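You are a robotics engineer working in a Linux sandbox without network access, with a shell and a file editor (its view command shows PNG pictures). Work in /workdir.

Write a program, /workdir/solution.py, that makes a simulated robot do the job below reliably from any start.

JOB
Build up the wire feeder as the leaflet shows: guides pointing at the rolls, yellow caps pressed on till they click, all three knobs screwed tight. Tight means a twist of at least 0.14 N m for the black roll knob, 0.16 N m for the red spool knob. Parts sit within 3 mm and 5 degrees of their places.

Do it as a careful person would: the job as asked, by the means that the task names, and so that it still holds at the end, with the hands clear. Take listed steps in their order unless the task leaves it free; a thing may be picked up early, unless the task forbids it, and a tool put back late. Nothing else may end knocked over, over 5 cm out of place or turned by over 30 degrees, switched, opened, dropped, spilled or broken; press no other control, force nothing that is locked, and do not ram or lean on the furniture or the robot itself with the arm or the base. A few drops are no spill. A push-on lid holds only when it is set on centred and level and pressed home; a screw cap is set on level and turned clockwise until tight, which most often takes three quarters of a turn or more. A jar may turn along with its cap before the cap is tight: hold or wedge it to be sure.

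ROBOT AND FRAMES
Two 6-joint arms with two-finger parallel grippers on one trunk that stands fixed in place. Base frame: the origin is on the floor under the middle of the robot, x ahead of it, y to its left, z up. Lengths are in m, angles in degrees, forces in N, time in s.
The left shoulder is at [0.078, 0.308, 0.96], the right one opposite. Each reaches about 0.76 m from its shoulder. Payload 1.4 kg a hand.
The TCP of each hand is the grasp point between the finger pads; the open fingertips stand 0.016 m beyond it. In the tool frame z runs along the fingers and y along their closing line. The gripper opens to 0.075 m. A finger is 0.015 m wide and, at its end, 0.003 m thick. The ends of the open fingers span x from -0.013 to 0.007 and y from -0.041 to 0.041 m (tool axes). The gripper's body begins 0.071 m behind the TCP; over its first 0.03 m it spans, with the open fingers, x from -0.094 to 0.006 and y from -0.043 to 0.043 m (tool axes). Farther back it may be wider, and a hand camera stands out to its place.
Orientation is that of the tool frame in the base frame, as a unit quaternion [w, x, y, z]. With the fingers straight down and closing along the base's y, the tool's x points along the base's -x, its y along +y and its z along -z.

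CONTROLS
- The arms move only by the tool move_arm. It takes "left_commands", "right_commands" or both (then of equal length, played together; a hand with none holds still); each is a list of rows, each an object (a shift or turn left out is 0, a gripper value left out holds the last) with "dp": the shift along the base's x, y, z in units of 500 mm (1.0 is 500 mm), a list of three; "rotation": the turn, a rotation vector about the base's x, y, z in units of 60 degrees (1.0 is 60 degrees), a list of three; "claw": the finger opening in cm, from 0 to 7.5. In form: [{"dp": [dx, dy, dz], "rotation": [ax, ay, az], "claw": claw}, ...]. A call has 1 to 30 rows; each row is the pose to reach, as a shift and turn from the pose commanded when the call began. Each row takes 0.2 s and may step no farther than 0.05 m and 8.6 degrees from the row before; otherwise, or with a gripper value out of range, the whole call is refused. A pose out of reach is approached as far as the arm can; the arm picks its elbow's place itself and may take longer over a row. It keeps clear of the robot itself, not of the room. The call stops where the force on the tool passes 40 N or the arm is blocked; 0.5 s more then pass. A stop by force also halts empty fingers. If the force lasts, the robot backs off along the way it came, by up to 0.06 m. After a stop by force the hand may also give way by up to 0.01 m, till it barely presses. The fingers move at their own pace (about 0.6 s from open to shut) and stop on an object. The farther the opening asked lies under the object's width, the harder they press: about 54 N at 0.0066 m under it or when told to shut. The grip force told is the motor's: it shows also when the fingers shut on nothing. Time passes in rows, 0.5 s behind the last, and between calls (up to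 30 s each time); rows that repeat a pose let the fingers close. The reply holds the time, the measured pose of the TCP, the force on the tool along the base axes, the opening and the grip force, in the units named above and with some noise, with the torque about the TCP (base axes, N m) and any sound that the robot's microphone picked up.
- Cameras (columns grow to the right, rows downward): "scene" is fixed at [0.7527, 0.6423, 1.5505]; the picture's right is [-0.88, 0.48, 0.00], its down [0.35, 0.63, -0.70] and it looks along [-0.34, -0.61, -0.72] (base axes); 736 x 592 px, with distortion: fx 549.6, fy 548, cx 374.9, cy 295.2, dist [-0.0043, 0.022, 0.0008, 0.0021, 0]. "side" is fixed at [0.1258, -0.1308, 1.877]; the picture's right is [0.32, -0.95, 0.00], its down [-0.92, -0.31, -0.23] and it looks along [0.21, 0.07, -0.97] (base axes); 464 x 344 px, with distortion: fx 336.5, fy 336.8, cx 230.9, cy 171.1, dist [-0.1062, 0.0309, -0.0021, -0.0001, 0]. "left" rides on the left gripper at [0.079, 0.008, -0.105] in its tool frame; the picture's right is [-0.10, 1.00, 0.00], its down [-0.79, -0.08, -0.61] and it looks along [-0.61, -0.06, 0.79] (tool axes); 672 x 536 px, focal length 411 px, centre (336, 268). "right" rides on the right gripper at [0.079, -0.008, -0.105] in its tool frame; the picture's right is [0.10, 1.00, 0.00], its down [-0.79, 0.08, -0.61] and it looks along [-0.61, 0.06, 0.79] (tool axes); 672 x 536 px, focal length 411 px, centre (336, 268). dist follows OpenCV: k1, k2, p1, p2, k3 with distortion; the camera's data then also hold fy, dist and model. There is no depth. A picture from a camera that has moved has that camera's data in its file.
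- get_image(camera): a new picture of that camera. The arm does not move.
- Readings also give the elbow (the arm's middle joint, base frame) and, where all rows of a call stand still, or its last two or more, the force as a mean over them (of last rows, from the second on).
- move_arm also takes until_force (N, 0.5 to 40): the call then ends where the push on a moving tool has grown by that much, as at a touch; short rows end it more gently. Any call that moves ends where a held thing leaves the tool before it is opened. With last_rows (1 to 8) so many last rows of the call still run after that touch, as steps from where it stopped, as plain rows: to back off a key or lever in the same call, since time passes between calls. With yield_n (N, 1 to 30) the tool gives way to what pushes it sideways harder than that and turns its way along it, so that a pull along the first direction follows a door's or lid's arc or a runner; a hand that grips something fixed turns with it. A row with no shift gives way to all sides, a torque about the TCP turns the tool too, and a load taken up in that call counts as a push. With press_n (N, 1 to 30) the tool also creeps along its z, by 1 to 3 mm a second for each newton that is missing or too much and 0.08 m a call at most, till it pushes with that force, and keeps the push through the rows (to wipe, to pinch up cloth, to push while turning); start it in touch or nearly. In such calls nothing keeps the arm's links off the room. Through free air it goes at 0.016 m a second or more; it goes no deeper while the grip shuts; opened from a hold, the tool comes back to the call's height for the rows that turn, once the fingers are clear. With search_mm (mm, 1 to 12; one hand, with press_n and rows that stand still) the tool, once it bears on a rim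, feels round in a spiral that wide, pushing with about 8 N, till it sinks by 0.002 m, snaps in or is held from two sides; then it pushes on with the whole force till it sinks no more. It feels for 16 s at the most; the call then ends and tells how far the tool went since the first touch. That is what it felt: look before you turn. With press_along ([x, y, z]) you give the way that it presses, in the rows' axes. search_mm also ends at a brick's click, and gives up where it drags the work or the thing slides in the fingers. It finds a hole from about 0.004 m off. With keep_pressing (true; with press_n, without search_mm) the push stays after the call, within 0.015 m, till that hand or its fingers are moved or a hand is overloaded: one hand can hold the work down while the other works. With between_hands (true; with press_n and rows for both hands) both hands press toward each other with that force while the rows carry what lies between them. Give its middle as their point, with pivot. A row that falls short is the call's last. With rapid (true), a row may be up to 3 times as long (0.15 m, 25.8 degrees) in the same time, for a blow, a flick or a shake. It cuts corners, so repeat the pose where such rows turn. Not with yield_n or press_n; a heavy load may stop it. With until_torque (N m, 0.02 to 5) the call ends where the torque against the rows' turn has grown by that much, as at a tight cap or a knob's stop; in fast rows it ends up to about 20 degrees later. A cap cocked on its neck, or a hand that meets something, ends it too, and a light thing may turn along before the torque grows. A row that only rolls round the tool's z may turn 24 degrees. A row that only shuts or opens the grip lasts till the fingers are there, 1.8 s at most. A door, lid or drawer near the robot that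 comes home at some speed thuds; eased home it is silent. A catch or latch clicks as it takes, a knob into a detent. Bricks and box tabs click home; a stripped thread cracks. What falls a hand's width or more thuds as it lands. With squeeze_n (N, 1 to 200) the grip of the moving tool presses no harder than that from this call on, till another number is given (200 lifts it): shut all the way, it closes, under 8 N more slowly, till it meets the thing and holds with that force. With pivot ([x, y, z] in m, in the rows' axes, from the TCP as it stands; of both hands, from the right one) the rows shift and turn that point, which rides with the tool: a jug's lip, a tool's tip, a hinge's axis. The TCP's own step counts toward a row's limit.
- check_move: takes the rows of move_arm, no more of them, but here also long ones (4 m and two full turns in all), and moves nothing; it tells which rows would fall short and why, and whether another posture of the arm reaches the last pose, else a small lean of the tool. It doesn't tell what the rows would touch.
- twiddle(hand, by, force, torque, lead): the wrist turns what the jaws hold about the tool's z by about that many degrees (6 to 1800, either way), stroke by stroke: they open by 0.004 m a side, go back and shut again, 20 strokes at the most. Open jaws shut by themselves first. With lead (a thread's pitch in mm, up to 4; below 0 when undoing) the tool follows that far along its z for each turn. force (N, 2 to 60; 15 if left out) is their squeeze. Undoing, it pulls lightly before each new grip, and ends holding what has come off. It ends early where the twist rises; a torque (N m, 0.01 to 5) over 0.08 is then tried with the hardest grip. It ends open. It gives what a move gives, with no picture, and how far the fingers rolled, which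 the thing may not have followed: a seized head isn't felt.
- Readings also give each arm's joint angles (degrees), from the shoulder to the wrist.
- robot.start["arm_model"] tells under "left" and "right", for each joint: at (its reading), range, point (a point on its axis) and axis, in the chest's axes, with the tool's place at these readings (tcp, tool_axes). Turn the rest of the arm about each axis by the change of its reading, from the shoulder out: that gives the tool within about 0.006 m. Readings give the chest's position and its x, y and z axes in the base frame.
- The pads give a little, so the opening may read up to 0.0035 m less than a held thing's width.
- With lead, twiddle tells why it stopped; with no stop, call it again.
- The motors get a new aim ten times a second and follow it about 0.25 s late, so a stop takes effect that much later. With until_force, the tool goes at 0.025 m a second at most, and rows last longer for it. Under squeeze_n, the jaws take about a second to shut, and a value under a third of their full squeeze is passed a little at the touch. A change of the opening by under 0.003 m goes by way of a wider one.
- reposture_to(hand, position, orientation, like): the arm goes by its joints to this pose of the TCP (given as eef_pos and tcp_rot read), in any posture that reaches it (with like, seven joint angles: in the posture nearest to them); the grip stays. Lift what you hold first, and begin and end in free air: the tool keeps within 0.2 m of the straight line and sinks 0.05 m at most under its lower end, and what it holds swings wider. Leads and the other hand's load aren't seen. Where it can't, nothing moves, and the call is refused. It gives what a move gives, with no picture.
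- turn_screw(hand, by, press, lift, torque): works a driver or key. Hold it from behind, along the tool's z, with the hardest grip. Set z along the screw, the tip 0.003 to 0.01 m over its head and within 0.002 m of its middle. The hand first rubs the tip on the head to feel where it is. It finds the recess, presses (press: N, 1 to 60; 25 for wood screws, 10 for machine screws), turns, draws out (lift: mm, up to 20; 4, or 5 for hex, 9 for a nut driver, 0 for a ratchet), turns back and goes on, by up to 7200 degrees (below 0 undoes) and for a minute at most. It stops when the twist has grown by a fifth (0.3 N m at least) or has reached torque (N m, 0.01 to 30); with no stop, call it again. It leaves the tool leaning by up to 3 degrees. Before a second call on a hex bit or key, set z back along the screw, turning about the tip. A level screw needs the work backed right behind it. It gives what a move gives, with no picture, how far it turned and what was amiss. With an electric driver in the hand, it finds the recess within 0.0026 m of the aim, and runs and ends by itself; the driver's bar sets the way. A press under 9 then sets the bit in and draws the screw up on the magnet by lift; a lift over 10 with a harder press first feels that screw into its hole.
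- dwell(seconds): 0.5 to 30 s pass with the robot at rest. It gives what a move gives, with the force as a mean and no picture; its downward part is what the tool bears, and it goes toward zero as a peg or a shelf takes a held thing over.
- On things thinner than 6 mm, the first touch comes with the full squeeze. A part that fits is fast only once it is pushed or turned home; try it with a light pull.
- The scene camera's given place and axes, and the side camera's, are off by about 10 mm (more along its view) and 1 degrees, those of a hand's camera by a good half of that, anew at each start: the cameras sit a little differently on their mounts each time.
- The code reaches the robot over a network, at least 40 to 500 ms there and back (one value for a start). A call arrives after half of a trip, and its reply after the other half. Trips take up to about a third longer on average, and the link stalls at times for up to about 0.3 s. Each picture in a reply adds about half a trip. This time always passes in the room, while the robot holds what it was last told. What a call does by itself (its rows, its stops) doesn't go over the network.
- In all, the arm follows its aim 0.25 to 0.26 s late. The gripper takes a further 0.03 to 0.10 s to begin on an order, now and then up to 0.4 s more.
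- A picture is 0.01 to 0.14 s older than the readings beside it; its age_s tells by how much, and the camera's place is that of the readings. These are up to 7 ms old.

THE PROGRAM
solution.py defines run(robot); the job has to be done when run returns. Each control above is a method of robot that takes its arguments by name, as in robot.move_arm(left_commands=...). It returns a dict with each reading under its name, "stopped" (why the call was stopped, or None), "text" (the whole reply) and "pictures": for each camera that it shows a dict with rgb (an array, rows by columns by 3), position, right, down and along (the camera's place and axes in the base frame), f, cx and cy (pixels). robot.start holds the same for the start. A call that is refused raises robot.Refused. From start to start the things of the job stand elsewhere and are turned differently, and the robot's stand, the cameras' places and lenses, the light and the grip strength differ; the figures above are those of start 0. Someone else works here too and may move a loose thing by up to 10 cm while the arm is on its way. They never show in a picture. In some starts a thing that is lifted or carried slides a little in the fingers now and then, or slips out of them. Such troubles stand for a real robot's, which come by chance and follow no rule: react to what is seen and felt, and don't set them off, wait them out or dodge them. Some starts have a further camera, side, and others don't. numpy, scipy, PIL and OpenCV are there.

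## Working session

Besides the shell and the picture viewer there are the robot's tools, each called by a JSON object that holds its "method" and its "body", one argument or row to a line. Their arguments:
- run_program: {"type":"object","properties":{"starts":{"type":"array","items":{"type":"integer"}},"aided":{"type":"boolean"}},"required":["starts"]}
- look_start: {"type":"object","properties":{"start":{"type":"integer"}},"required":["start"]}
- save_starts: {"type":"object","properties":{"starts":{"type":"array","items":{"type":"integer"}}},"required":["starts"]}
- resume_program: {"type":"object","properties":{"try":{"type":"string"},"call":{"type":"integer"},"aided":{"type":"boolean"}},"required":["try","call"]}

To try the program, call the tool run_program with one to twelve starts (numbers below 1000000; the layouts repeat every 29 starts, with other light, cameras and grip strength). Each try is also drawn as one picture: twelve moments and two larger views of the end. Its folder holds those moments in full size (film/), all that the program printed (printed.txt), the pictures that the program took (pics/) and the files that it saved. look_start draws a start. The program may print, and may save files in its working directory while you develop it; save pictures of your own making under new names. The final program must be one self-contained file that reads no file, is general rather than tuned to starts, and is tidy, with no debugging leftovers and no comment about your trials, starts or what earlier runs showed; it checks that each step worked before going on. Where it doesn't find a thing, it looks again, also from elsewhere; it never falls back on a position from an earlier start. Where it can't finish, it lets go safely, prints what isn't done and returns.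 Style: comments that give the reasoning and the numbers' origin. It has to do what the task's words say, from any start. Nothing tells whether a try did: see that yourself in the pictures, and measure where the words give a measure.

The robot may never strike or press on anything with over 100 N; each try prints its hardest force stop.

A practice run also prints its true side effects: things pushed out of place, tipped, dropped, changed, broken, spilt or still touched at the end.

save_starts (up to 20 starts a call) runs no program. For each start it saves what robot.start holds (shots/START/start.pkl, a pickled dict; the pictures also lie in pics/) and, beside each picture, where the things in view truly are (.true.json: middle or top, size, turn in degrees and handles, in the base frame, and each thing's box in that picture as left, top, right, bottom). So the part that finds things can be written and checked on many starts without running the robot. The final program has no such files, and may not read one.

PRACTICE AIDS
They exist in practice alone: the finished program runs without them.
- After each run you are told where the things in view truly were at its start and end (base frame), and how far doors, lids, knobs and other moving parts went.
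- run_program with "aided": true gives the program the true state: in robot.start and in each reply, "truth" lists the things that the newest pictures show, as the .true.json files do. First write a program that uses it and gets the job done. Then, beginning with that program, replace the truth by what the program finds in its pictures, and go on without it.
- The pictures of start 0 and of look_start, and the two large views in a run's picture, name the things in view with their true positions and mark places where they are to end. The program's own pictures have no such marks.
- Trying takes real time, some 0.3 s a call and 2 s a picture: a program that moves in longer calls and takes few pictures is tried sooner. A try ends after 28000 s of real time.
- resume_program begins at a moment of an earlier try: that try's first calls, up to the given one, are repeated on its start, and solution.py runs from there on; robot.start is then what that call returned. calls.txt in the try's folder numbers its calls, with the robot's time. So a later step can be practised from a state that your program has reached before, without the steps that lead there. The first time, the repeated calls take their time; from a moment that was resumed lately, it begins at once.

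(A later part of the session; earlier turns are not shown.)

```bash
cd /workdir; sed -n 1,400p src/p7_job.py
```

```text
# -------------------------------------------------------------------------- job

TURNING_GAP = 13 * MM       # how much wider than a knob the fingers open to go back round it
TURNING_STEP = 7            # degrees a row
THREAD_TURNS = 6            # 7.5 mm of M8 thread on the studs, 9 mm of M10 on the spindle
STIFF = 0.19                # N m as read: a knob that runs free shows up to 0.14, one at its end 0.2 or more
TIGHT = 0.36                # N m as read: the job's 0.14 or 0.16, plus that 0.14 of joint friction, plus margin


class Job:
    def __init__(self, robot):
        self.robot, self.calibration = robot, Calibration()
        self.arms = [Arm(robot, side, self.calibration) for side in SIDES]
        self.workers = []       # the arms that could be calibrated
        self.bench = Bench(self.calibration)
        self.random = self.bench.random
        self.last_seen = None       # where the part that is being fitted was last known to be

    # ---- moving

    def travel(self, arm, goal, claw=None):
        """Takes the arm to a posture by a clear way, with the other arm out of it."""
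        for other in self.arms:
            if other is not arm and goal is not arm.parked:
                self.park(other)
        # Fast moves stray from their path, so they begin and end well above anything near.
        points, end = moving_points(arm, max(arm.opening, claw or 0)), arm.tool_at(goal)
        rise, drop = (self.bench.headroom(points, T) for T in (arm.tool, end))
        if rise:
            arm.go(shift(z=rise) @ arm.tool, 10 * MM)
        for _ in range(2):
            arm.restate(arm.command)
            self.check_grip(arm)
            arrived = arm.hurry(self.bench.route(arm, arm.towards(shift(z=drop) @ end) if drop else goal, points), claw)
            self.check_grip(arm)
            if arrived:
                break
        else:
            raise Setback("the arm was stopped on its way")
        arm.restate(arm.command)
        if drop:
            arm.go(end, 8 * MM, dwell=2)

    def park(self, arm):
        if np.abs(arm.q - arm.parked).max() > 5 * DEG:
            self.travel(arm, arm.parked, OPEN)

    @staticmethod
    def settle(arm, T, tolerance, any_height=False):
        """Trims the hand onto T, and tells how far off it stays."""
        for tries in range(4):
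            aim = arm.tool_at(arm.towards(shift(z=arm.tool[2, 3] - T[2, 3]) @ T)) if any_height else T
            off, turned = norm(untwist(inv(aim) @ arm.tool).reshape(2, 3))
            trace("settle", untwist(inv(aim) @ arm.tool) * U, any_height)
            if tries == 3 or (off < tolerance and turned < 3 * DEG):
                return off
            if off < 7 * MM and turned < 3 * DEG:
                arm.nudge(aim)
            else:
                arm.go(aim)

    def reach_down(self, arm, T):
        """Lowers the open fingers round a part."""
        self.settle(arm, T, 2.5 * MM, any_height=True)
        above = arm.tool
        arm.go(T)
        if self.settle(arm, T, 2.5 * MM) > 6 * MM:
            arm.go(above)
            raise Setback("the fingers do not get round the part")

    # ---- looking

    @staticmethod
    def sweep(arm, turn=0.0):
        """Postures, high and close to the shoulder, from which the camera covers the table ahead."""
        under, near, far = (20, 10, -5, 0, 0), (0, 5, -10, 0, 0), (15, -5, -32, 0, 0)
        stops = (35, near), (-35, near), (-50, far), (-20, far), (10, far), (40, far), (25, under), (-35, under)
        return [np.r_[np.clip(swing + turn * arm.outwards, -50, 100) * arm.outwards, rest] * DEG for swing, rest in stops]

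    def find_feeder(self):
        """Finds the plate and the leaflet roughly, from the fixed cameras or else from the hands'."""
        def pictures():
            for camera in sorted(set(self.robot.start["pictures"]) - set(SIDES)):
                yield Picture(self.robot.get_image(camera=camera)["pictures"][camera])
            for arm in self.arms:
                for q in self.sweep(arm):
                    self.travel(arm, q)
                    yield arm.look()

        found = False
        for pic in pictures():
            fit = find_plate(pic, 0.78)     # a workbench's usual height, plus the plate
            if fit is None or fit.score < 0.6:
                continue
            T, found = pic.T @ fit.view, True
            self.calibration.x[:4] = *T[:3, 3], yaw_of(T)
            self.calibration.unpack()
            pic.T = self.bench.plate @ inv(fit.view)
            leaflet = find_leaflet(pic, self.bench.plate)
            trace("plate", fit.score, T[:3, 3], "leaflet", leaflet.score, leaflet.count)
            if leaflet.score > 0.8 and leaflet.count > 80:
                self.bench.leaflet = inv(fit.view) @ leaflet.view
                break
        return found

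    def calibrate(self, arm):
        """Looks at the plate from six postures that differ as much as the arm allows."""
        plate = self.bench.plate
        target, postures = apply(plate, (0.02, 0, 0)), []
        for distances in ((0.26, 0.34), (0.42, 0.5)):
            if len(postures) < 12:
                postures += [q for q, T in arm.viewpoints(target, distances)
                             if T[2, 3] > target[2] + 0.11 and apply(inv(plate), T[:3, 3])[1] < 0]
        chosen = [arm.q]
        for _ in range(min(6, len(postures))):
            chosen.append(max(postures, key=lambda q: norm((np.array(chosen) - q) * (1, 1, 1, 1, 1, 0.6)).min()))
        views = []
        for q in sorted(chosen[1:], key=lambda q: q[5]):
            self.travel(arm, q)
            pic = arm.look()
            if arm.sight_plate(pic):
                views.append((pic, inv(self.bench.plate) @ pic.T))
        for pic, camera in views:
            pic.T = self.bench.plate @ camera
            self.take_stock(pic)
        trace("calibrated", arm.side, len(views), self.calibration.x[:4] * U[:4])
        return len(views) >= 3

    def take_stock(self, pic, lost=None, expected=None):
        """Brings the list of loose parts up to date. A `lost` kind is also sought tipped over."""
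        bench = self.bench
        plate, *others = [(shape, inv(pic.T) @ T) for shape, T in bench.fixed()]
        hand = pic.in_front[:1]

        def on_table(place):
            return min(norm((place - base)[:2]) for base in BASE.values()) < 0.85 and not bench.over_plate(place)

        pic.in_front = hand + others + [plate]
        seen = spot_parts(pic, KINDS, bench.table, on_table)
        if lost:
            seen += spot_parts(pic, [lost], bench.table, on_table, tipped=True)
        if expected:
            lies_on_plate = bench.over_plate(expected.middle)
            behind_plate = PLATE.hides(inv(plate[1])[:3, 3], apply(inv(bench.plate), [expected.T[:3, 3]]), 0)[0]
            pic.in_front = hand + ([plate] if behind_plate and not lies_on_plate else [])
            # From afar, the spool's spokes can be mistaken.
            poses = [expected.T @ spin(turn * DEG) for turn in range(0, SPOOL.period if expected.kind is SPOOL else 1, 10)]
            tracked = sight(pic, expected.kind, poses, 8 * MM, GREY if lies_on_plate else TABLE)
            if not any(part.score > 0.5 and upright(part.T) and norm(part.middle - tracked.middle) < 0.01 for part in seen):
                trace("tracked", tracked.score)
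                seen.append(tracked)
            pic.in_front = hand + others + [plate]
        hidden = pic.silhouette(pic.in_front)

        def gone(part):
            outline = pic.silhouette([(part.kind.shape, inv(pic.T) @ part.T)]) > hidden
            return outline.sum() > 150 and (pic.colours[outline] == TABLE).mean() > 0.9

        bench.loose = [part for part in bench.loose if not gone(part)]
        for part in sorted((part for part in seen if part.score > 0.5), key=likelihood):
            # Two parts can't share a place: the nearer, or else the clearer, view of it counts. Upright is likelier.
            same = [old for old in bench.loose if norm(old.middle - part.middle) < max(old.kind.radius, part.kind.radius) + 5 * MM]
            if all(part.range < max(old.range + 0.03, 0.25) for old in same):
                bench.loose = [old for old in bench.loose if old not in same] + [part]
                trace("seen", part)
            if part.score > 0.7 and any(old.kind is part.kind and old not in seen for old in same):
                bench.table_top.append(part.T[:3, 3])
        return [part for part in seen if part in bench.loose]

    def survey(self, arm):
        """Pictures of the arm's side of the table, which lies square to the plate; no two surveys are alike."""
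        for q in self.sweep(arm, wrap(yaw_of(self.bench.plate) + np.pi / 2) / DEG + self.random.uniform(-8, 8)):
            self.travel(arm, q, OPEN)
            yield arm, arm.look()

    def views_of(self, target, count, arms=None):
        """Pictures of a place, from close by and steeply above as far as can be, each from another side."""
        def cost(arm, q, eye, hindrances):
            return (norm(eye - target) + norm((eye - target)[:2]) / 2 + 0.2 * hindrances + 0.05 * norm(q - arm.q)
                    + sum(max(0, 0.15 - norm(eye - other)) for other in used) + 0.05 * self.random.random())

        views, used = [], []
        for arm in arms or self.workers:
            for q, T in arm.viewpoints(target, (0.22, 0.3, 0.4)):
                if self.bench.hand_room(arm, T, OPEN) > 0.029:
                    eye = (T @ arm.mount)[:3, 3]
                    views.append((arm, q, eye, self.bench.in_the_way(eye, target)))
        for _ in range(count if views else 0):
            arm, q, eye, _ = min(views, key=lambda view: cost(*view))
            used.append(eye)
            self.travel(arm, q, OPEN)
            yield arm, arm.look()

    def on_seat(self, arm, pic, seat):
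        """The part that this picture shows on its seat or stuck above it, if any."""
        kind = seat.kind
        self.align(arm, pic)
        pic.in_front[1:] = [(shape, inv(pic.T) @ T) for shape, T in self.bench.fixed(seat)[1:]]
        home = inv(pic.T) @ self.bench.seated(seat)
        poses = [shift(z=z * MM) @ spin(turn * DEG) for z in np.arange(0, seat.mouth - seat.foot + 2, 2.5)
                 for turn in range(0, kind.period, min(seat.any_turn, 180))]
        if kind in GUIDES:      # one that is knocked wedges in its socket at 13 degrees
            poses += [pose(rz(a) @ rx(13 * DEG) @ rz(-a), (0, 0, 5 * MM)) @ shift(z=-3 * MM) for a in np.arange(4) * np.pi / 2]
        fit = max((Fit(pic, kind.shape, home @ T, spread(0.4, 2, 0.7, 5)) for T in poses), key=lambda fit: fit.score)
        inside = pic.silhouette([(kind.shape, fit.view)]) > pic.silhouette(pic.in_front[:1])
        score = fit.score * min(1, (pic.colours[inside] == kind.colour).sum() / (0.6 * inside.sum() + 1))
        trace("on seat", kind.name, score, fit.count, untwist(inv(home) @ fit.view) * U)
        # The edges of an empty seat alone can score a little over a half.
        return Sighting(score, kind, pic.T @ fit.view, norm(fit.view[:3, 3])) if score > 0.57 else None

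    def is_placed(self, part, seat):
        """Whether a part sits as the job asks. A knob need only stand on its thread; a cap must have clicked."""
        if part is None or seat.kind in KNOBS:
            return part is not None
        miss = inv(self.bench.seated(seat)) @ part.T
        turned = seat.any_turn >= 180 and abs(wrap(yaw_of(miss), seat.any_turn * DEG)) > 10 * DEG
        return miss[2, 3] < 2.5 * MM and tilt_of(miss) < 5 * DEG and not turned and (seat.kind is not CAP or self.clicked())

    def clicked(self):
        return any("snap" in sound or "click" in sound for arm in self.arms for sound in arm.sounds)

    def search(self, seat):
        """Looks for a part that has gone astray. True if it turns out to be in its place."""
        bench, kind = self.bench, seat.kind
        place = apply(bench.seated(seat), kind.middle)
        for arm, pic in self.views_of(place, 3 if norm((place - self.last_seen)[:2]) < 0.02 else 0):
            part = self.on_seat(arm, pic, seat)
            if self.is_placed(part, seat):
                bench.loose = [other for other in bench.loose if norm((other.middle - place)[:2]) > 0.01]
                return True
            self.take_stock(pic, kind)
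            if part:
                bench.loose = [other for other in bench.loose if norm(other.middle - part.middle) > 0.02] + [part]
        views = itertools.chain(self.views_of(np.r_[self.last_seen[:2], bench.table + 0.02], 2), *map(self.survey, self.workers))
        while bench.short_of(kind) and (view := next(views, None)):
            self.take_stock(view[1], kind)
        # These views also show what the plate hides from the surveys.
        quarters = apply(bench.plate, list(itertools.product((-0.1, 0.1), (0.04, -0.04), [0])))
        views = itertools.chain(*(self.views_of(quarter, 2) for quarter in quarters))
        while bench.short_of(kind) and (view := next(views, None)):
            self.align(*view)
            self.take_stock(view[1], kind)
            if bench.short_of(kind):
                bench.loose += self.fallen_on_plate(view[1], kind)
        return False

    def fallen_on_plate(self, pic, kind):
        """Seeks a part on the plate. A grey one doesn't stand out there, so its edges are tried all over."""
        bench, parts = self.bench, []
        pic.in_front[1:] = [(shape, inv(pic.T) @ T) for shape, T in bench.fixed()[1:]]
        places = apply(bench.plate, np.array(list(itertools.product(range(-150, 151, 30), range(-60, 61, 30), [0]))) * MM)
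        for tipped in (False, True):
            if kind.colour == GREY:
                parts += [sight(pic, kind, resting(kind, place, tipped), 17 * MM, GREY) for place in places
                          if pic.inside(pic.pixels(apply(inv(pic.T), place)))]
            else:
                parts += spot_parts(pic, [kind], bench.plate[2, 3], bench.over_plate, tipped)
        parts = [part for part in parts if part.score > 0.55 and bench.part_room(part, shift(z=4 * MM) @ part.T) > -MM]
        trace("on plate", [(round(part.score, 2), (part.middle / MM).round(), round(tilt_of(part.T) / DEG)) for part in parts])
        return sorted(parts, key=likelihood)[-1:]

    def inspect_guides(self):
        """The guides stand loose in their sockets: one that is seen knocked askew has to be fitted again."""
        bench, doubtful = self.bench, []
        for arm, pic in self.views_of(apply(bench.seated(SEATS[1]), MIDDLE.middle), 1):
            doubtful = [seat for seat in bench.fitted
                        if seat.kind in GUIDES and not self.is_placed(self.on_seat(arm, pic, seat), seat)]
        for seat in doubtful:
            bench.fitted.remove(seat)
            bench.loose = [part for part in bench.loose if part.kind is not seat.kind]
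            self.last_seen = bench.seated(seat)[:3, 3]
            try:
                self.search(seat)
            finally:
                if not any(part.kind is seat.kind for part in bench.loose):
                    bench.fitted.append(seat)

    def check_load(self, arm):
        """Measures how the part sits in the hand and, where the plate shows, where the hand is."""
        pic, kind = arm.look(), arm.load
        guess = inv(arm.mount) @ arm.held
        fit = match_part(pic, kind, [guess], 2 * MM, spread(1.5, 1.5, 0.7, 2))
        if fit.score < 0.6:
            # It may have slid or swivelled between the pads.
            swivels = [shift(z=9 * MM) @ pose(ry(a * DEG)) @ shift(z=-9 * MM) for a in range(-30, 31, 6)]
            wider = match_part(pic, kind, [inv(arm.mount) @ S @ arm.held for S in swivels], 10 * MM, spread(5, 5, 4, 4))
            if wider.score > fit.score + 0.12:      # the best of many guesses scores a little more by chance
                fit = wider
        trace("held", fit.score, untwist(inv(guess) @ fit.view) * U)
        if fit.score < 0.45:
            raise Setback("the part is not seen in the hand")
        arm.held = arm.mount @ fit.view
        self.align(arm, pic)

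    def align(self, arm, pic):
        """Corrects the hand's pose by the plate as this picture shows it."""
        things = self.bench.fixed()[1:] + ([(arm.load.shape, arm.part)] if arm.load else [])
        pic.in_front[1:] = [(shape, inv(pic.T) @ T) for shape, T in things]
        fit = Fit(pic, PLATE, inv(pic.T) @ self.bench.plate, spread(1.5, 1.5, 0.2, 0.2), (5, 3, 1.5, 0.8))
        trace("align", fit.score, fit.count, (self.bench.plate @ inv(fit.view) @ inv(arm.mount) - arm.tool)[:3, 3] / MM)
        if fit.score > 0.6 and fit.count > 60:
            arm.correction = self.bench.plate @ inv(pic.T @ fit.view) @ arm.correction
            pic.T = self.bench.plate @ inv(fit.view)

    # ---- handling

    def widest_opening(self, arm, T, width, but=None):
        """The opening that leaves the fingers most room on both of their sides."""
        gaps = [gap for gap in np.arange(8, 2, -1) * MM if width + 2 * gap <= OPEN + MM]
        return width + 2 * max(gaps, key=lambda gap: min(gap, self.bench.hand_room(arm, T, width + 2 * gap, but) + MM))

    def look_closely(self, arm, part):
        """The part as seen from the hand just above it; None if it is gone or lies otherwise.

        Where it can't be made out from there, the hand looks from elsewhere and comes back.
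        """
        kind, posture, claw = part.kind, arm.joints, arm.claw
        astray = not upright(part.T) or part.T[2, 3] > self.bench.table + 0.02
        for n, (_, pic) in enumerate(itertools.chain([(arm, arm.look())], self.views_of(part.middle, 2, [arm]))):
            for new in self.take_stock(pic, kind if astray or n else None, part):
                if new.kind is kind and norm(new.middle - part.middle) < 15 * MM:
                    turn = yaw_of(inv(part.T) @ new.T)
                    new.T = new.T @ spin(wrap(turn, kind.period * DEG) - turn)
                    trace("close", n, new.score, untwist(inv(part.T) @ new.T) * U)
                    if norm(untwist(inv(part.T) @ new.T)[3:]) > 15 * DEG:
                        return None
                    if n:
                        self.travel(arm, posture, claw)
                    return new
            if part not in self.bench.loose:
                break
        self.bench.forget(part)
        return None

    def pick(self, arm, part, hold):
        """Takes a part up. False if a look from close by calls for another plan."""
        kind, T = part.kind, part.T @ hold.T
        rise = apply(part.T, kind.shape.corners)[:, 2].max() + 16 * MM - apply(T, FINGERTIP)[2]
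        self.travel(arm, arm.towards(shift(z=rise) @ T), self.widest_opening(arm, T, hold.width, part))
        part = self.look_closely(arm, part)
        if part is None:
            return False
        T = part.T @ hold.T
        if arm.solve(T, 0) is None or self.bench.hand_room(arm, T, arm.opening, part) < 0:
            return False
        self.reach_down(arm, T)
        arm.shut()
        trace("shut", arm.opening / MM, hold.width / MM, untwist(inv(T) @ arm.tool) * U)
        self.bench.forget(part)
        self.check_width(arm, hold)
        # The jaws centre the part and square it to themselves.
        x, _, z, _, swivel, _ = untwist(inv(arm.tool) @ T)
        arm.load, arm.held, arm.width = kind, twist([x, 0, z, 0, swivel, 0]) @ inv(hold.T), arm.opening
        self.lift(arm)
        return True

    def lift(self, arm):
        """Draws the held part straight up off the table, or off any pin that it may be on."""
        def caught(rise):
            return PLATE.distance(apply(inv(self.bench.plate) @ shift(z=rise) @ arm.part, foot)).min() < 8 * MM

        foot = np.array([(0, 0, 0)] + [(x, 0, 0) for x in (-0.02, 0.02) if arm.load is LEVER])
        T = shift(z=next(rise for rise in itertools.count(20 * MM, 5 * MM) if not caught(rise))) @ arm.tool
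        for more in (0, 10 * MM, 20 * MM):      # the stretched arm sags under the spool
            arm.go(shift(z=more) @ T)
            self.check_grip(arm)
            if arm.tool[2, 3] > T[2, 3] - 12 * MM:
                return
        raise Setback("the part does not come up")

    @staticmethod
    def check_width(arm, hold):
        # The pads give, so the opening reads up to 3.5 mm under the part's width.
        if not -5.5 * MM < arm.opening - hold.width < 2.5 * MM:
            raise Setback("the fingers did not close on the part")

    @staticmethod
    def check_grip(arm):
        if arm.load and arm.opening < arm.width - 5 * MM:
            raise Setback("the part has left the fingers")

    def let_go(self, arm):
        """Opens the fingers and draws them up clear of the part."""
        rise = arm.load.height if arm.load else 0.025
        if arm.load:
            self.last_seen, arm.load = arm.part[:3, 3], None
        arm.send([arm.joints])      # without its leads the arm doesn't spring aside when it is freed
        arm.open(self.widest_opening(arm, arm.tool, min(arm.opening + MM, 65 * MM)))
        arm.go(shift(z=rise + 5 * MM) @ arm.tool, dwell=2)

    def set_down(self, arm, goal):
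        self.travel(arm, arm.towards(shift(z=15 * MM) @ goal @ inv(arm.held)))
        arm.go(shift(z=-4 * MM) @ goal @ inv(arm.held), 3 * MM)
        kind = arm.load
        self.let_go(arm)
        self.bench.loose.append(Sighting(0.5, kind, goal, 1.0))
        self.look_closely(arm, self.bench.loose[-1])
```

```bash
cd /workdir; sed -n 400,700p src/p7_job.py
```

```text
    def rake(self, move):
        """Hooks the shut fingertips over an edge of the part and draws it nearer."""
        arm, way = move.arm, (move.goal - move.part.T)[:3, 3]
        self.travel(arm, arm.towards(shift(z=25 * MM) @ move.hold), 0)
        part = self.look_closely(arm, move.part)
        if part is None:
            return
        T = shift(*(part.middle - move.part.middle)) @ move.hold
        self.settle(arm, arm.tool_at(arm.towards(shift(z=14 * MM) @ T)), 3 * MM)
        arm.go(T, 4 * MM)
        trace("hooked", (arm.tool - T)[:3, 3] / MM)
        # The first 15 mm take up the slack and the arm's give. 4 N keep the fingertips from riding over the edge.
        pull = way + 15 * MM * unit(way)
        arm.follow([arm.towards(shift(*pull * share) @ T) for share in eased(norm(pull) / (6 * MM))], force=4)
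        trace("raked", (arm.tool - T)[:3, 3] / MM, pull / MM)
        arm.send([arm.joints])
        arm.go(shift(*(-10 * MM * unit(way))[:2], T[2, 3] + 30 * MM - arm.tool[2, 3]) @ arm.tool)
        self.bench.forget(part)
        self.take_stock(arm.look())

    # ---- fitting

    def line_up(self, arm, seat, goal):
        """Brings the part over its seat and pecks till it drops into the mouth."""
        def peck(aim, stray=(0, 0)):
            heading = yaw_of(arm.part if seat.any_turn < 90 else goal)
            arm.peck(pose(rz(heading), aim + (*stray, 0)))
            self.check_grip(arm)
            trace("peck", arm, shift(*aim) @ spin(heading), np.array(stray) / MM)

        def depth(aim):
            miss = aim - arm.part[:3, 3]
            return miss[2] if norm(miss[:2]) < 4.5 * MM else 0

        mouth = goal[:3, 3] + (0, 0, (seat.mouth - seat.foot) * MM)
        for attempt in range(3):
            self.hover(arm, seat, goal)
            peck(mouth)
            if depth(mouth) > 3.5 * MM:
                return
            # The camera judges distance worst. With the part resting on the rim beside the mouth,
            # its height is known, and that fixes its place along the line of sight.
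            first, sightline = arm.joints, unit((arm.part - arm.tool @ arm.mount)[:3, 3])
            ahead = unit(sightline[:2])
            aside = np.array([-ahead[1], ahead[0]])
            for _ in range(3):
                peck(mouth, 3.2 * MM * aside)
                if (arm.part[:2, 3] - mouth[:2]) @ aside > 2.3 * MM:
                    break
            self.check_load(arm)
            rim, tried = arm.part[2, 3] - mouth[2], (arm.tool_at(first) @ arm.held)[:3, 3]
            aim = mouth + np.r_[sightline[:2] * rim * sightline[2] / (sightline[2] ** 2 + 0.1), rim]
            if aim[2] - tried[2] > 2.5 * MM:        # so the first peck was in the mouth after all
                aim[:2] = tried[:2]
            trace("rim", rim / MM, (aim - mouth) / MM)
            for n in range(7):
                # The chamfers catch from about 1 mm off. After each miss the aim strays a little more.
                peck(aim, self.random.normal(0, n * (0.2 + 0.1 * attempt) * MM, 2) @ (ahead, 0.6 * aside))
                if 0.8 * MM < depth(aim) < 2.3 * MM:
                    arm.press(3, 1.3 * DEG)
                    trace("shake", arm, shift(*aim) @ spin(yaw_of(arm.part)))
                if depth(aim) > 2.3 * MM:
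                    return
        raise Setback("the part does not find its seat")

    def hover(self, arm, seat, goal):
        """Holds the part upright just over the mouth, as checked by the hand's camera."""
        over = shift(z=(seat.top - seat.foot + 10) * MM) @ goal
        if norm((arm.part - over)[:2, 3]) > 15 * MM:
            self.travel(arm, arm.towards(over @ inv(arm.held)))
        else:
            arm.go(over @ inv(arm.held), dwell=2)
        for _ in range(3):
            self.check_grip(arm)
            self.check_load(arm)
            miss = untwist(inv(over) @ arm.part)
            trace("over", arm, over)
            if norm(miss[:2]) < 3.5 * MM and norm(miss[3:5]) < 1.3 * DEG:
                break
            if arm.nearest(goal @ inv(arm.held))[1] < -2 * MM:
                raise Setback("the part has shifted too far in the fingers")
            arm.go(over @ inv(arm.held), dwell=2)
        if seat.top > seat.mouth:
            arm.go(shift(z=(seat.mouth - seat.foot + 5) * MM) @ goal @ inv(arm.held), 3 * MM)

    def slide_home(self, arm, seat, goal):
        """Lowers a part that is in its mouth, and works it down where it sticks."""
        for n in range(8):
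            if n % 2:
                arm.press(3, (1.2 + 0.15 * n) * DEG, (2 + 0.5 * n) * DEG)
            else:
                heading = yaw_of(arm.part if seat.any_turn < 90 else goal)
                arm.go(pose(rz(heading), goal[:3, 3] - (0, 0, 2 * MM)) @ inv(arm.held), 3 * MM, until_force=14)
            self.check_grip(arm)
            if n == 3:
                self.check_load(arm)
            trace("slide", arm, goal)
            if arm.part[2, 3] - goal[2, 3] < (1.5 + 0.5 * min(n, 3)) * MM:
                return
        raise Setback("the part sticks on its way down")

    def press_cap(self, arm, goal):
        for force in (8, 13, 18, 22):
            arm.press(force)
            trace("cap", arm, goal, force)
            if self.clicked():
                return
        raise Setback("the cap does not click")

    def start_thread(self, arm, goal):
        """Gives a knob its first part of a turn, so that it stays on when let go."""
        arm.press(5)
        trace("pressed", arm, goal)
        axis, T = shift(*arm.part[:3, 3]), arm.tool
        path = (arm.solve(axis @ spin(-a * DEG) @ inv(axis) @ T) for a in range(5, 61, 5))
        clear = itertools.takewhile(lambda q: q is not None and self.bench.hand_room(arm, arm.tool_at(q), arm.opening + 0.01) > 0, path)
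        arm.follow([arm.joints, *clear], force=2)
        trace("first turn", arm, goal)

    def turning_plan(self, seat):
        """The arm and the run of holds, in clockwise order, that turn a knob farthest in one stroke."""
        bench, best = self.bench, (-np.inf, None, None)
        # The rolled wrist falls behind its command within 20 mm of full reach or 20 degrees of the end of
        # its pitch, so those postures are a last resort.
        grades = (22 * MM, np.array([5, 5, 5, 20, 5, 5]) * DEG, 0), (7 * MM, 5 * DEG, 20)
        for arm, pitch, (slack, margin, cost) in itertools.product(self.workers, range(10, 56, 5), grades):
            # A grip 10 mm above the seat suits the knob all the way down its 8 to 9 mm of thread.
            place = shift(*bench.seated(seat)[:3, 3])
            circle = [Hold(arm.bearing(place[:3, 3]) / DEG + turn, pitch, seat.kind.holds[0][1], 10)
                      for turn in range(98, -99, -TURNING_STEP)]
            for fine, run in itertools.groupby(circle, lambda hold: (
                    arm.solve(place @ hold.T, slack, margin) is not None
                    and bench.hand_room(arm, place @ hold.T, hold.width + TURNING_GAP) > 4 * MM)):
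                run = list(run)
                if fine and len(run) > 3:
                    best = max(best, (len(run) - pitch / 4 - cost, arm, run), key=lambda plan: plan[0])
        if best[1] is None:
            raise Setback("no arm can turn the knob")
        return best[1:]

    def screw_down(self, seat):
        """Turns a knob clockwise, stroke by stroke, till it is tight."""
        arm, run = self.turning_plan(seat)
        trace("turning", arm.side, len(run), run[0].pitch)
        place, opening = shift(*self.bench.seated(seat)[:3, 3]), run[0].width + TURNING_GAP
        knob = Sighting(1, seat.kind, self.bench.seated(seat, seat.mouth), 0)
        self.bench.loose.append(knob)
        try:
            self.travel(arm, arm.towards(shift(z=36 * MM) @ place @ run[0].T), opening)
        finally:
            self.bench.forget(knob)
        self.align(arm, arm.look())
        self.reach_down(arm, place @ run[0].T)
        path, turned, stiff = [arm.towards(place @ hold.T) for hold in run], 0.0, False
        margins = iter((0.12, 0.06))     # to be sure; but pads that sit badly slip before they read that much
        while not (stiff and self.tighten(arm, place, run[0], TIGHT + next(margins, 0))):
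            # With 30 N the pads slip at 0.3 to 0.7 N m, which spares the thread at its end.
            arm.shut(30)
            if turned > 1.6 * THREAD_TURNS:
                raise Setback("the knob does not get tight")
            self.check_width(arm, run[0])
            # Slipping pads walk off the knob within a third of a turn, so the twist is read more often than that.
            stiff = any(not arm.follow(paced(path[n:n + 8]), force=2 if turned < 0.5 else 0) or arm.torque > STIFF
                        for n in range(0, len(path) - 1, 7))
            steps = int(np.argmin(norm(path - arm.joints)))
            turned += max(steps, 3) * TURNING_STEP / 360
            trace("turned", seat, turned, stiff, arm.torque, arm.opening / MM, apply(inv(place) @ arm.tool, (0, 0, 9 * MM)) / MM)
            self.check_width(arm, run[0])
            arm.open(opening)
            arm.follow(paced([arm.joints, *path[steps::-1]]))
            arm.restate(arm.command)
            if self.settle(arm, place @ run[0].T, 4 * MM) > 8 * MM:
                raise Setback("the fingers do not get round the part")
        self.let_go(arm)
        knob = self.on_seat(arm, arm.look(), seat)
        if knob and knob.T[2, 3] > place[2, 3] + 4 * MM:
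            raise Setback("the knob jams before it is down")

    def tighten(self, arm, place, hold, torque):
        """Twists on with the full grip, a degree at a time. True if the knob stands up to that torque."""
        arm.shut()
        self.check_width(arm, hold)
        T = arm.tool
        for lead in np.arange(3, 22) * DEG:     # a knob that has grown stiff has about 15 degrees to go
            arm.follow([arm.towards(place @ spin(-lead) @ inv(place) @ T)], dwell=1)
            trace("tighten", lead / DEG, wrap(yaw_of(T) - yaw_of(arm.tool)) / DEG, arm.torque)
            if arm.torque > torque:
                return True
        return False

    def carry_out(self, move, seat):
        """Makes one move. True if the part is then seen in its place."""
        arm = move.arm
        trace("move", seat.kind.name, arm.side, move.cost, "HAN"[move.way], getattr(move.hold, "pitch", ""), getattr(move.hold, "width", 0) / MM, move.part.middle / MM, move.goal[:3, 3] / MM)
        if move.way == NEARER:
            self.rake(move)
            return False
        if not self.pick(arm, move.part, move.hold):
            return False
        if move.way == ASIDE:
            self.set_down(arm, move.goal)
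            return False
        self.line_up(arm, seat, move.goal)
        if seat.kind in KNOBS:
            self.start_thread(arm, move.goal)
        elif seat.kind is CAP:
            self.press_cap(arm, move.goal)
        else:
            self.slide_home(arm, seat, move.goal)
        self.let_go(arm)
        return self.is_placed(self.on_seat(arm, arm.look(), seat), seat) or self.search(seat)

    def back_off(self, arm, ways_home):
        """After a setback: puts what the hand still holds back on the table, and else just lets go."""
        if arm.load:
            with contextlib.suppress(Setback):
                self.check_grip(arm)
                self.lift(arm)
                hold = min(holds(arm.load), key=lambda hold: norm((hold.T @ arm.held - np.eye(4)).ravel()))
                take = Move(0, ASIDE, arm, Sighting(1, arm.load, arm.part, 0), hold, None)
                for move in sorted(self.bench.ways_aside([take], ways_home), key=lambda move: move.cost)[:1]:
                    return self.set_down(arm, move.goal)
        if arm.claw == 0:
            self.let_go(arm)

    def fit(self, seat):
        """Gets one part onto its seat, however many moves that takes. False if it can't."""
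        ways_home = self.bench.ways_home(self.workers, seat)
        self.last_seen = apply(self.bench.plate, (0, -0.1, 0))
        placed, lost, tried, setbacks = False, False, [], 0
        for arm in self.arms:
            arm.sounds.clear()
        while ways_home and len(tried) < 24 and setbacks < 10:
            for arm in self.arms:
                arm.correction = np.eye(4)
            try:
                if lost:
                    placed, lost = self.search(seat), False
                if not placed:
                    move = self.bench.plan(self.workers, seat.kind, ways_home, tried)
                    if move is None:
                        raise Setback("the part is not found within reach")
                    self.last_seen = move.part.middle
                    tried.append(move)
                    placed = self.carry_out(move, seat)
                if placed:
                    if seat.kind in KNOBS:
                        self.screw_down(seat)
                    trace("done", seat)
                    return True
            except Setback as setback:
                print(f"{seat.kind.name}: {setback}")
                for arm in self.workers:
                    self.back_off(arm, ways_home)
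                lost, setbacks = True, setbacks + 1
        return False

    def get_ready(self):
        """Finds the feeder, calibrates the arms on it and takes stock of the parts."""
        for arm in self.arms:
            arm.learn_camera(Picture(self.robot.start["pictures"][arm.side]))
            arm.restate(arm.q)
            self.park(arm)
        if not self.find_feeder():
            raise Setback("the feeder's plate is not found")
        for arm in self.arms:
            if self.calibrate(arm):
                self.workers.append(arm)
                for _, pic in self.survey(arm):
                    self.take_stock(pic)
        trace("stock", self.bench)

    def build(self):
        """Takes the steps in their order. Each builds on those before it, so the first that fails ends the job."""
        bench = self.bench
        for _ in range(len(SEATS) + 4):
            if not bench.missing or not self.fit(seat := bench.missing[0]):
                return
            bench.fitted.append(seat)
            if seat.kind in (ROLL, KNOB, CAP, STAR_KNOB) and all(other.kind is not seat.kind for other in bench.missing):
                with contextlib.suppress(Setback):
                    self.inspect_guides()

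    def work(self):
        try:
            self.get_ready()
            self.build()
        except Setback as setback:
            print(setback)
        for arm in self.arms:
            with contextlib.suppress(Setback):
                self.park(arm)
        missing = [seat.kind.name for seat in self.bench.missing]
        print("Not done: " + ", ".join(missing) if missing else "The wire feeder is built up.")


def run(robot):
    Job(robot).work()
```

```bash
cd /workdir; cat src/p5_arm.py
```

```text
# ------------------------------------------------------------------ calibration

class Calibration:
    """The plate's pose and each arm's errors, fitted to all views of the plate.

    The readings come from the motors. The true arm differs by a small fixed twist
    before each joint and at the tool (above all about the wrist's axes), and by
    backlash, which trails the way each motor is pulling.
    """

    UNMODELLED = spread(0.4, 0.4, 0.08, 0.08)

    def __init__(self):
        twists = np.tile(spread(1, 1, 0.15, 0.15), (7, 1))
        twists[0] = spread(15, 5, 0.5, 0.5)
        twists[range(6), np.add(AXES, 3)] = np.array([1, 1, 1, 3, 3, 3]) * DEG
        self.expected = np.r_[np.zeros(4), np.tile(np.r_[np.zeros(42), np.full(6, -0.1 * DEG)], 2)]
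        self.spread = np.r_[np.ones(4), np.tile(np.r_[twists.ravel(), np.full(6, 0.06 * DEG)], 2)]
        self.x, self.views = self.expected.copy(), []
        self.of = {"left": slice(4, 52), "right": slice(52, 100)}
        self.unpack()

    def unpack(self):
        self.plate = pose(rz(self.x[3]), self.x[:3])
        self.twists = {side: [twist(x) for x in self.x[i][:42].reshape(7, 6)] for side, i in self.of.items()}
        self.backlash = {side: self.x[i][42:] for side, i in self.of.items()}

    def frames(self, side, q):
        """The true frame before each joint, and last the tool's."""
        T, frames = shift(*BASE[side]), []
        for angle, axis, link, error in zip(q, AXES, LINKS, self.twists[side]):
            frames.append(T @ error)
            R = (rx, ry, rz)[axis](angle)
            T = frames[-1] @ pose(R, R @ link)
        return frames + [T @ pose(FINGERS_DOWN) @ self.twists[side][6]]

    def add(self, side, q, pull, plate_in_tool, information):
        A = adjoint(plate_in_tool)
        covariance = A @ np.linalg.inv(information + np.eye(6)) @ A.T + np.diag(self.UNMODELLED ** 2)
        self.views.append((side, q, pull, plate_in_tool, np.linalg.inv(covariance)))
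        for sweep in range(4):
            H = np.diag(self.spread ** -2)
            g = H @ (np.r_[self.x[:4], self.expected[4:]] - self.x)
            for side in SIDES:
                # The task puts the fingertips within some millimetres of where they are read.
                frames = self.frames(side, np.zeros(6))
                J = np.zeros((3, len(self.x)))
                J[:, self.of[side]][:, :42] = np.hstack([adjoint(inv(frames[-1]) @ frame)[:3] for frame in frames])
                H += J.T @ J / (3 * MM) ** 2
                g += J.T @ (inv(frames[-1]) @ fk(side, np.zeros(6)))[:3, 3] / (3 * MM) ** 2
            for side, q, pull, seen, weight in self.views:
                frames = self.frames(side, q + self.backlash[side] * pull)
                miss = untwist(inv(frames[-1]) @ self.plate @ inv(seen))
                by_twist = np.hstack([adjoint(inv(frames[-1]) @ frame) for frame in frames])
                J = np.zeros((6, len(self.x)))
                J[:, :4] = -adjoint(seen @ pose(rz(-self.x[3])))[:, [0, 1, 2, 5]]
                J[:, self.of[side]] = np.c_[by_twist, by_twist[:, 6 * np.arange(6) + AXES + 3] * pull]
                if sweep > 1:       # views that disagree with the rest count less
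                    weight = weight / (1 + miss @ weight @ miss / 30)
                H += J.T @ weight @ J
                g += J.T @ weight @ miss
            self.x += np.linalg.solve(H, g)
            self.unpack()


# -------------------------------------------------------------------------- arm

OPEN = 75 * MM
SHOULDER = np.eye(6)[1]
STIFFNESS = np.array([80, 80, 80, 10, 10, 10])      # N m per radian of lead, from the force readings


class Setback(Exception):
    """A step went wrong; the job takes stock and tries again."""


def camera_mount(side):
    """The pose of a hand's camera in the tool frame, as the task gives it but to more digits."""
    y = 1 if side == "left" else -1
    axes = np.array([(-0.0974 * y, 0.9952, 0), (-0.7871, -0.077 * y, -0.612), (-0.609, -0.0596 * y, 0.7909)]).T
    return pose(Rotation.from_matrix(axes).as_matrix(), (0.0792, 0.0077 * y, -0.10455 + 0.00085 * y))


def eased(steps, starting=(), slowing=(0.6, 0.3, 0.1)):
    """Shares of a way, slowing at the end: an abrupt stop would overshoot."""
    shares = np.cumsum([*starting, *[1] * int(steps + 1 - sum(starting) - sum(slowing)), *slowing])
    return shares / shares[-1]


def paced(path):
    """The way on from a path's first posture, at no more than 3 degrees a row for the heavy joints, which would lag."""
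    return np.vstack([np.linspace(a, b, int(np.abs(b - a)[:3].max() / (3 * DEG)) + 2)[1:] for a, b in zip(path, path[1:])])


def friction(q, way):
    """How far each command must lead to keep its joint moving that way.

    Measured as the lag at the end of slow moves. The shoulder's grows with the
    arm's reach, and lifting takes more than lowering.
    """
    reach = norm((chain("left", q)[1][4] - BASE["left"])[:2])
    return np.where(way > 0, [0.4, 0.55 + 2 * reach, 0.85, 0.85, 0.72, 0.9],
                    [-0.4, -0.3 - 3.8 * reach, -1.2, -0.85, -0.72, -0.9]) * DEG


class Arm:
    """One arm, steered joint by joint so that friction can be allowed for.

    q is what the motors read and command what they were last told.
    load is the kind of part in the hand and held its pose in the tool frame.
    """

    def __init__(self, robot, side, calibration):
        self.robot, self.side, self.calibration = robot, side, calibration
        self.sounds = []
        self.read(robot.start)
        self.command, self.claw = self.q, self.opening
        self.load = self.held = self.width = self.balance = None
        self.mount, self.outwards = camera_mount(side), np.sign(BASE[side][1])
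        self.correction = np.eye(4)     # what a close view of the plate adds to the calibration
        self.parked = np.array([55 * self.outwards, -15, 10, -5, 0, 0]) * DEG

    def read(self, reply):
        w, x, y, z = reply[self.side + "_tcp_rot"]
        T = pose(Rotation.from_quat([x, y, z, w]).as_matrix(), reply[self.side + "_eef_pos"])
        q = np.delete(reply[self.side + "_joint angles"], 2) - (0, 0, 90, 90, 90, 0)
        q = q * DEG * ((-1, 1, 1, 1, 1, 1) if self.side == "left" else (1, 1, 1, 1, -1, -1))
        # The angles are rounded to 0.1 degree, the position to 0.1 mm: use both.
        model, weight = fk(self.side, q), 1 / np.r_[[1e-4] * 3, [1.5e-3] * 3, [5e-4] * 6]
        miss = np.r_[T[:3, 3] - model[:3, 3], rotvec(T[:3, :3] @ model[:3, :3].T), np.zeros(6)]
        rows = np.vstack([jacobian(self.side, q), np.eye(6)]) * weight[:, None]
        self.q = q + np.linalg.lstsq(rows, miss * weight, rcond=None)[0]
        self.opening, self.reply = reply[self.side + "_gripper_width"], reply
        self.torque = reply[self.side + "_torque"][2]       # about the vertical, against a clockwise turn
        self.sounds.append(str(reply.get("heard", "")))

    @property
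    def pull(self):
        return np.tanh((self.command - self.q) / (0.3 * DEG))

    @property
    def joints(self):
        """The readings less the backlash."""
        return self.q + self.calibration.backlash[self.side] * self.pull

    def tool_at(self, q):
        return self.correction @ self.calibration.frames(self.side, q)[-1]

    @property
    def tool(self):
        """Where the tool truly is."""
        return self.tool_at(self.joints)

    @property
    def part(self):
        return self.tool @ self.held

    def bearing(self, point):
        return np.arctan2(*(point - BASE[self.side])[1::-1])

    def nearest(self, T):
        """The joints that bring the tool truly nearest to T, and the reach to spare."""
        q, spare = ik(self.side, T)
        for _ in range(3 if spare > -0.03 else 0):
            q, spare = ik(self.side, T @ inv(self.tool_at(q)) @ fk(self.side, q))
        return q, spare

    def solve(self, T, slack=2 * MM, margin=0.0):
        """The joints at which the tool truly is at T; None if out of reach."""
        q, spare = self.nearest(T)
        return q if spare > slack and (q > LOWER + margin).all() and (q < UPPER - margin).all() else None

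    def towards(self, T):
        """The joints for T, or for a pose as near to it as the arm gets without a straight elbow."""
        q, spare = self.nearest(T)
        if spare < 2 * MM:
            q, _ = self.nearest(shift(*rz(q[0]) @ (spare - 2 * MM, 0, 0)) @ T)
        return np.clip(q, LOWER, UPPER)

    def send(self, commands, claw=None, **options):
        """Plays joint commands as rows, split where a step would be too long. False if stopped."""
        self.claw = self.claw if claw is None else float(np.clip(claw, 0, OPEN))
        steps, todo = [self.command], [limited(q + self.lifting(q)) for q in commands]
        while todo:
            step = untwist(inv(fk(self.side, steps[-1])) @ fk(self.side, todo[0]))
            if norm(step[:3]) > 0.049 or norm(step[3:]) > 8.4 * DEG:
                todo.insert(0, (steps[-1] + todo[0]) / 2)
            else:
                steps.append(todo.pop(0))
        for batch in np.array_split(steps[1:], (len(steps) + 28) // 30):
            start = fk(self.side, self.command)
            rows = [dict(dp=((T[:3, 3] - start[:3, 3]) / 0.5).tolist(), claw=self.claw * 100,
                         rotation=(rotvec(T[:3, :3] @ start[:3, :3].T) / (60 * DEG)).tolist())
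                    for T in (fk(self.side, q) for q in batch)]
            try:
                self.read(self.robot.move_arm(**{self.side + "_commands": rows}, **options))
            except self.robot.Refused as refusal:
                raise Setback(f"a move was refused: {refusal}") from refusal
            self.command = batch[-1]
            if self.reply["stopped"] or "out of reach" in self.reply["text"]:
                self.restate(limited(self.q + self.lifting(self.q)))
                return False
        return True

    def restate(self, command):
        """Sets the command outright.

        Rows only ever shift it, so whatever the robot makes of them near its limits would add up unseen.
        """
        T, self.command = fk(self.side, command), command
        x, y, z, w = Rotation.from_matrix(T[:3, :3]).as_quat()
        with contextlib.suppress(self.robot.Refused):
            self.read(self.robot.reposture_to(hand=self.side, position=T[:3, 3].tolist(), orientation=[w, x, y, z],
                                              like=self.reply[self.side + "_joint angles"]))

    def lifting(self, q):
        """The leads that bear the load's weight."""
        return self.pushing(q, -WEIGHTS.get(self.load, 0))

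    def pushing(self, q, force):
        """The leads with which the tool pushes straight down with that force."""
        return -jacobian(self.side, q)[2] * force / STIFFNESS

    def follow(self, path, claw=None, dwell=0, force=0, **options):
        """Moves the joints along a path, each command leading by the joint's friction."""
        last, commands = self.joints, []
        lead = np.clip(self.command - last - self.lifting(last), 0.6 * friction(last, -1), 0.6 * friction(last, 1))
        for q in path:
            lead = np.where(np.abs(q - last) > 0.02 * DEG, friction(q, q - last), lead)
            commands += [at + lead + self.pushing(q, force) for at in ([q] if commands else [last, q])]
            last = q
        return self.send(commands + commands[-1:] * dwell, claw, **options)

    def go(self, T, step=5 * MM, dwell=1, **options):
        """Moves the tool along a straight line, by `step` a row."""
        start = self.tool
        way = untwist(inv(start) @ T)
        shares = eased(max(norm(way[:3]), 0.1 * norm(way[3:])) / step)
        return self.follow([self.towards(start @ twist(way * s)) for s in shares], dwell=dwell, **options)

    def hurry(self, path, claw):
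        """Goes through postures in rows of 7 degrees or 45 mm, or of 5 degrees or 30 mm with a part."""
        places = np.array([fk(self.side, q)[:3, 3] for q in path])
        rows = np.maximum(np.abs(np.diff(path, axis=0)).max(1) / (7 * DEG), norm(np.diff(places, axis=0)) / 0.045)
        rows = np.r_[0, np.cumsum(rows * (1.45 if self.load else 1) + 1e-6)]
        # It brakes for long: the stretched arm would swing 20 mm past its goal.
        at = eased(rows[-1], (0.3, 0.6), 0.72 ** np.arange(1, 10)) * rows[-1]
        return self.follow(np.transpose([np.interp(at, rows, joint) for joint in np.transpose(path)]), claw)

    def open(self, claw):
        self.send([self.joints], claw)

    def shut(self, squeeze=200):
        """Shuts the fingers and waits till they press; now and then they start late."""
        for _ in range(3):
            self.send([self.joints], 0, squeeze_n=squeeze)
            if self.reply[self.side + "_gripper_force"] > 12:
                return

    def steps_to(self, frame, T):
        """The small joint steps that bring a frame on the tool to the place and heading of T.

        The base and elbow joints are left out: they stick and jump by millimetres.
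        """
        now, J = self.tool @ frame, jacobian(self.side, self.joints)
        J[:3] += np.cross(J[3:].T, now[:3, 3] - self.tool[:3, 3]).T
        turn, steps = rotvec(T[:3, :3] @ now[:3, :3].T)[2], np.zeros(6)
        n = 4 if abs(turn) > 0.8 * DEG else 3
        rows, joints = [0, 1, 2, 5][:n], [1, 3, 4, 5][:n]
        steps[joints] = np.linalg.solve(J[np.ix_(rows, joints)], np.r_[T[:3, 3] - now[:3, 3], turn][:n])
        return np.clip(steps, -4 * DEG, 4 * DEG)

    @staticmethod
    def pulse(steps):
        """The lead that, held for one row, moves each wrist joint by its step (from the measured response)."""
        size = np.abs(steps[3:])
        lead = np.minimum(np.array([0.9, 1.3, 1.3]) * DEG + size / (0.42, 0.5, 0.45), 6 * DEG)
        return np.r_[0, 0, 0, np.sign(steps[3:]) * lead * (size > 0.04 * DEG)]

    def nudge(self, T):
        """Trims the tool's place by a few millimetres."""
        q, steps = self.joints, self.steps_to(np.eye(4), T)
        lead = friction(q, steps) * SHOULDER * (abs(steps[1]) > 0.2 * DEG)
        self.send([q + lead, q + lead + self.pulse(steps)] + [q + steps + lead] * 3)

    def peck(self, T):
        """Lifts the held part a little, trims it over T and lets it down with 2 to 4 N.

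        Only the shoulder lifts and lowers, so the trimmed wrist stays as it is.
        Over a hole the part goes on for about 6 mm below T.
        """
        q, steps = self.joints, self.steps_to(self.held, T)
        up, down = (friction(q, -1) - 1.3 * DEG) * SHOULDER, friction(q, 1) * SHOULDER
        lifted = q + steps * SHOULDER + up
        self.send([lifted, lifted, lifted + self.pulse(steps), q + steps + up]
                  + [q + steps + down + more * DEG * SHOULDER for more in (-0.8, 0.2, 0.6, 0.9, 0.9)])

    def press(self, force, shake=0.0, turn=0.0):
        """Pushes down with about that force while the wrist circles and rolls with these leads."""
        q = self.joints
        push = self.pushing(q, force)
        aim = q + push + friction(q, push) * (0, 1, 1, 0, 0, 0)
        phases = np.arange(12 if shake or turn else 0) * np.pi / 3
        wiggle = [np.array([0, 0, 0, shake * np.sin(a), shake * np.cos(a), turn * np.sin(a / 2)]) for a in phases]
        return self.send([aim] + [aim + lead for lead in wiggle] + [aim])

    def look(self):
        """A picture from this hand's camera, with the camera's true pose."""
        pic = Picture(self.robot.get_image(camera=self.side)["pictures"][self.side], self.balance)
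        pic.T = self.tool @ self.mount
        pic.in_front = [(finger_shape(self.opening), inv(self.mount))]
        return pic

    def learn_camera(self, pic):
        """Learns the camera's colour cast and, from the outline of the open fingers, how it sits on the hand."""
        self.balance, fingers = pic.balance, finger_shape(self.opening)
        fits = [Fit(pic, fingers, shift(x * MM, y * MM, z * MM) @ inv(self.mount), spread(6, 6, 0.15, 0.15), (10, 6, 4, 2))
                for x, y, z in [(0, 0, 0), *itertools.product((-5, 0, 5), (-5, 5), (-8, 8))]]
        best = max(fits, key=lambda fit: fit.score)
        fit = Fit(pic, fingers, best.view, spread(4, 4, 0.5, 0.5), (2, 1.5, 1, 0.7))
        trace("fingers", self.side, fit.score)
        if fit.score > 0.6:
            self.mount = inv(fit.view)

    def sight_plate(self, pic):
        """Adds a view of the plate to the calibration; False if it is not seen."""
        guess = inv(pic.T) @ self.calibration.plate
        fit = Fit(pic, PLATE, guess, spread(5, 5, 1, 1), (6, 3, 1.5, 0.8))
        if fit.score < 0.7:
            fit = find_plate(pic, self.calibration.plate[2, 3])
        if fit is None or fit.score < 0.6:
            return False
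        fit = Fit(pic, PLATE, fit.view, spread(5, 5, 2, 2), (2, 1.2, 0.8, 0.7))
        self.calibration.add(self.side, self.q, self.pull, self.mount @ fit.view, fit.information)
        pic.T = self.calibration.plate @ inv(fit.view)
        return True

    def viewpoints(self, target, distances):
        """Postures, with their tool poses, from which the camera sees the target at these distances."""
        for turn, pitch, lean, distance in itertools.product((0, -35, 35, -70, 70), (-25, -5, 15, 30), (0, -20, 20), distances):
            R = rz(self.bearing(target) + turn * DEG) @ ry(-pitch * DEG) @ rx(lean * DEG) @ FINGERS_DOWN
            # The fingers fill the lower half of the picture, so aim with the upper one.
            T = pose(R, target - R @ apply(self.mount, distance * unit(np.array([0, -0.2, 1]))))
            q = self.solve(T, 10 * MM, 10 * DEG)
            if q is not None:
                yield q, T
```

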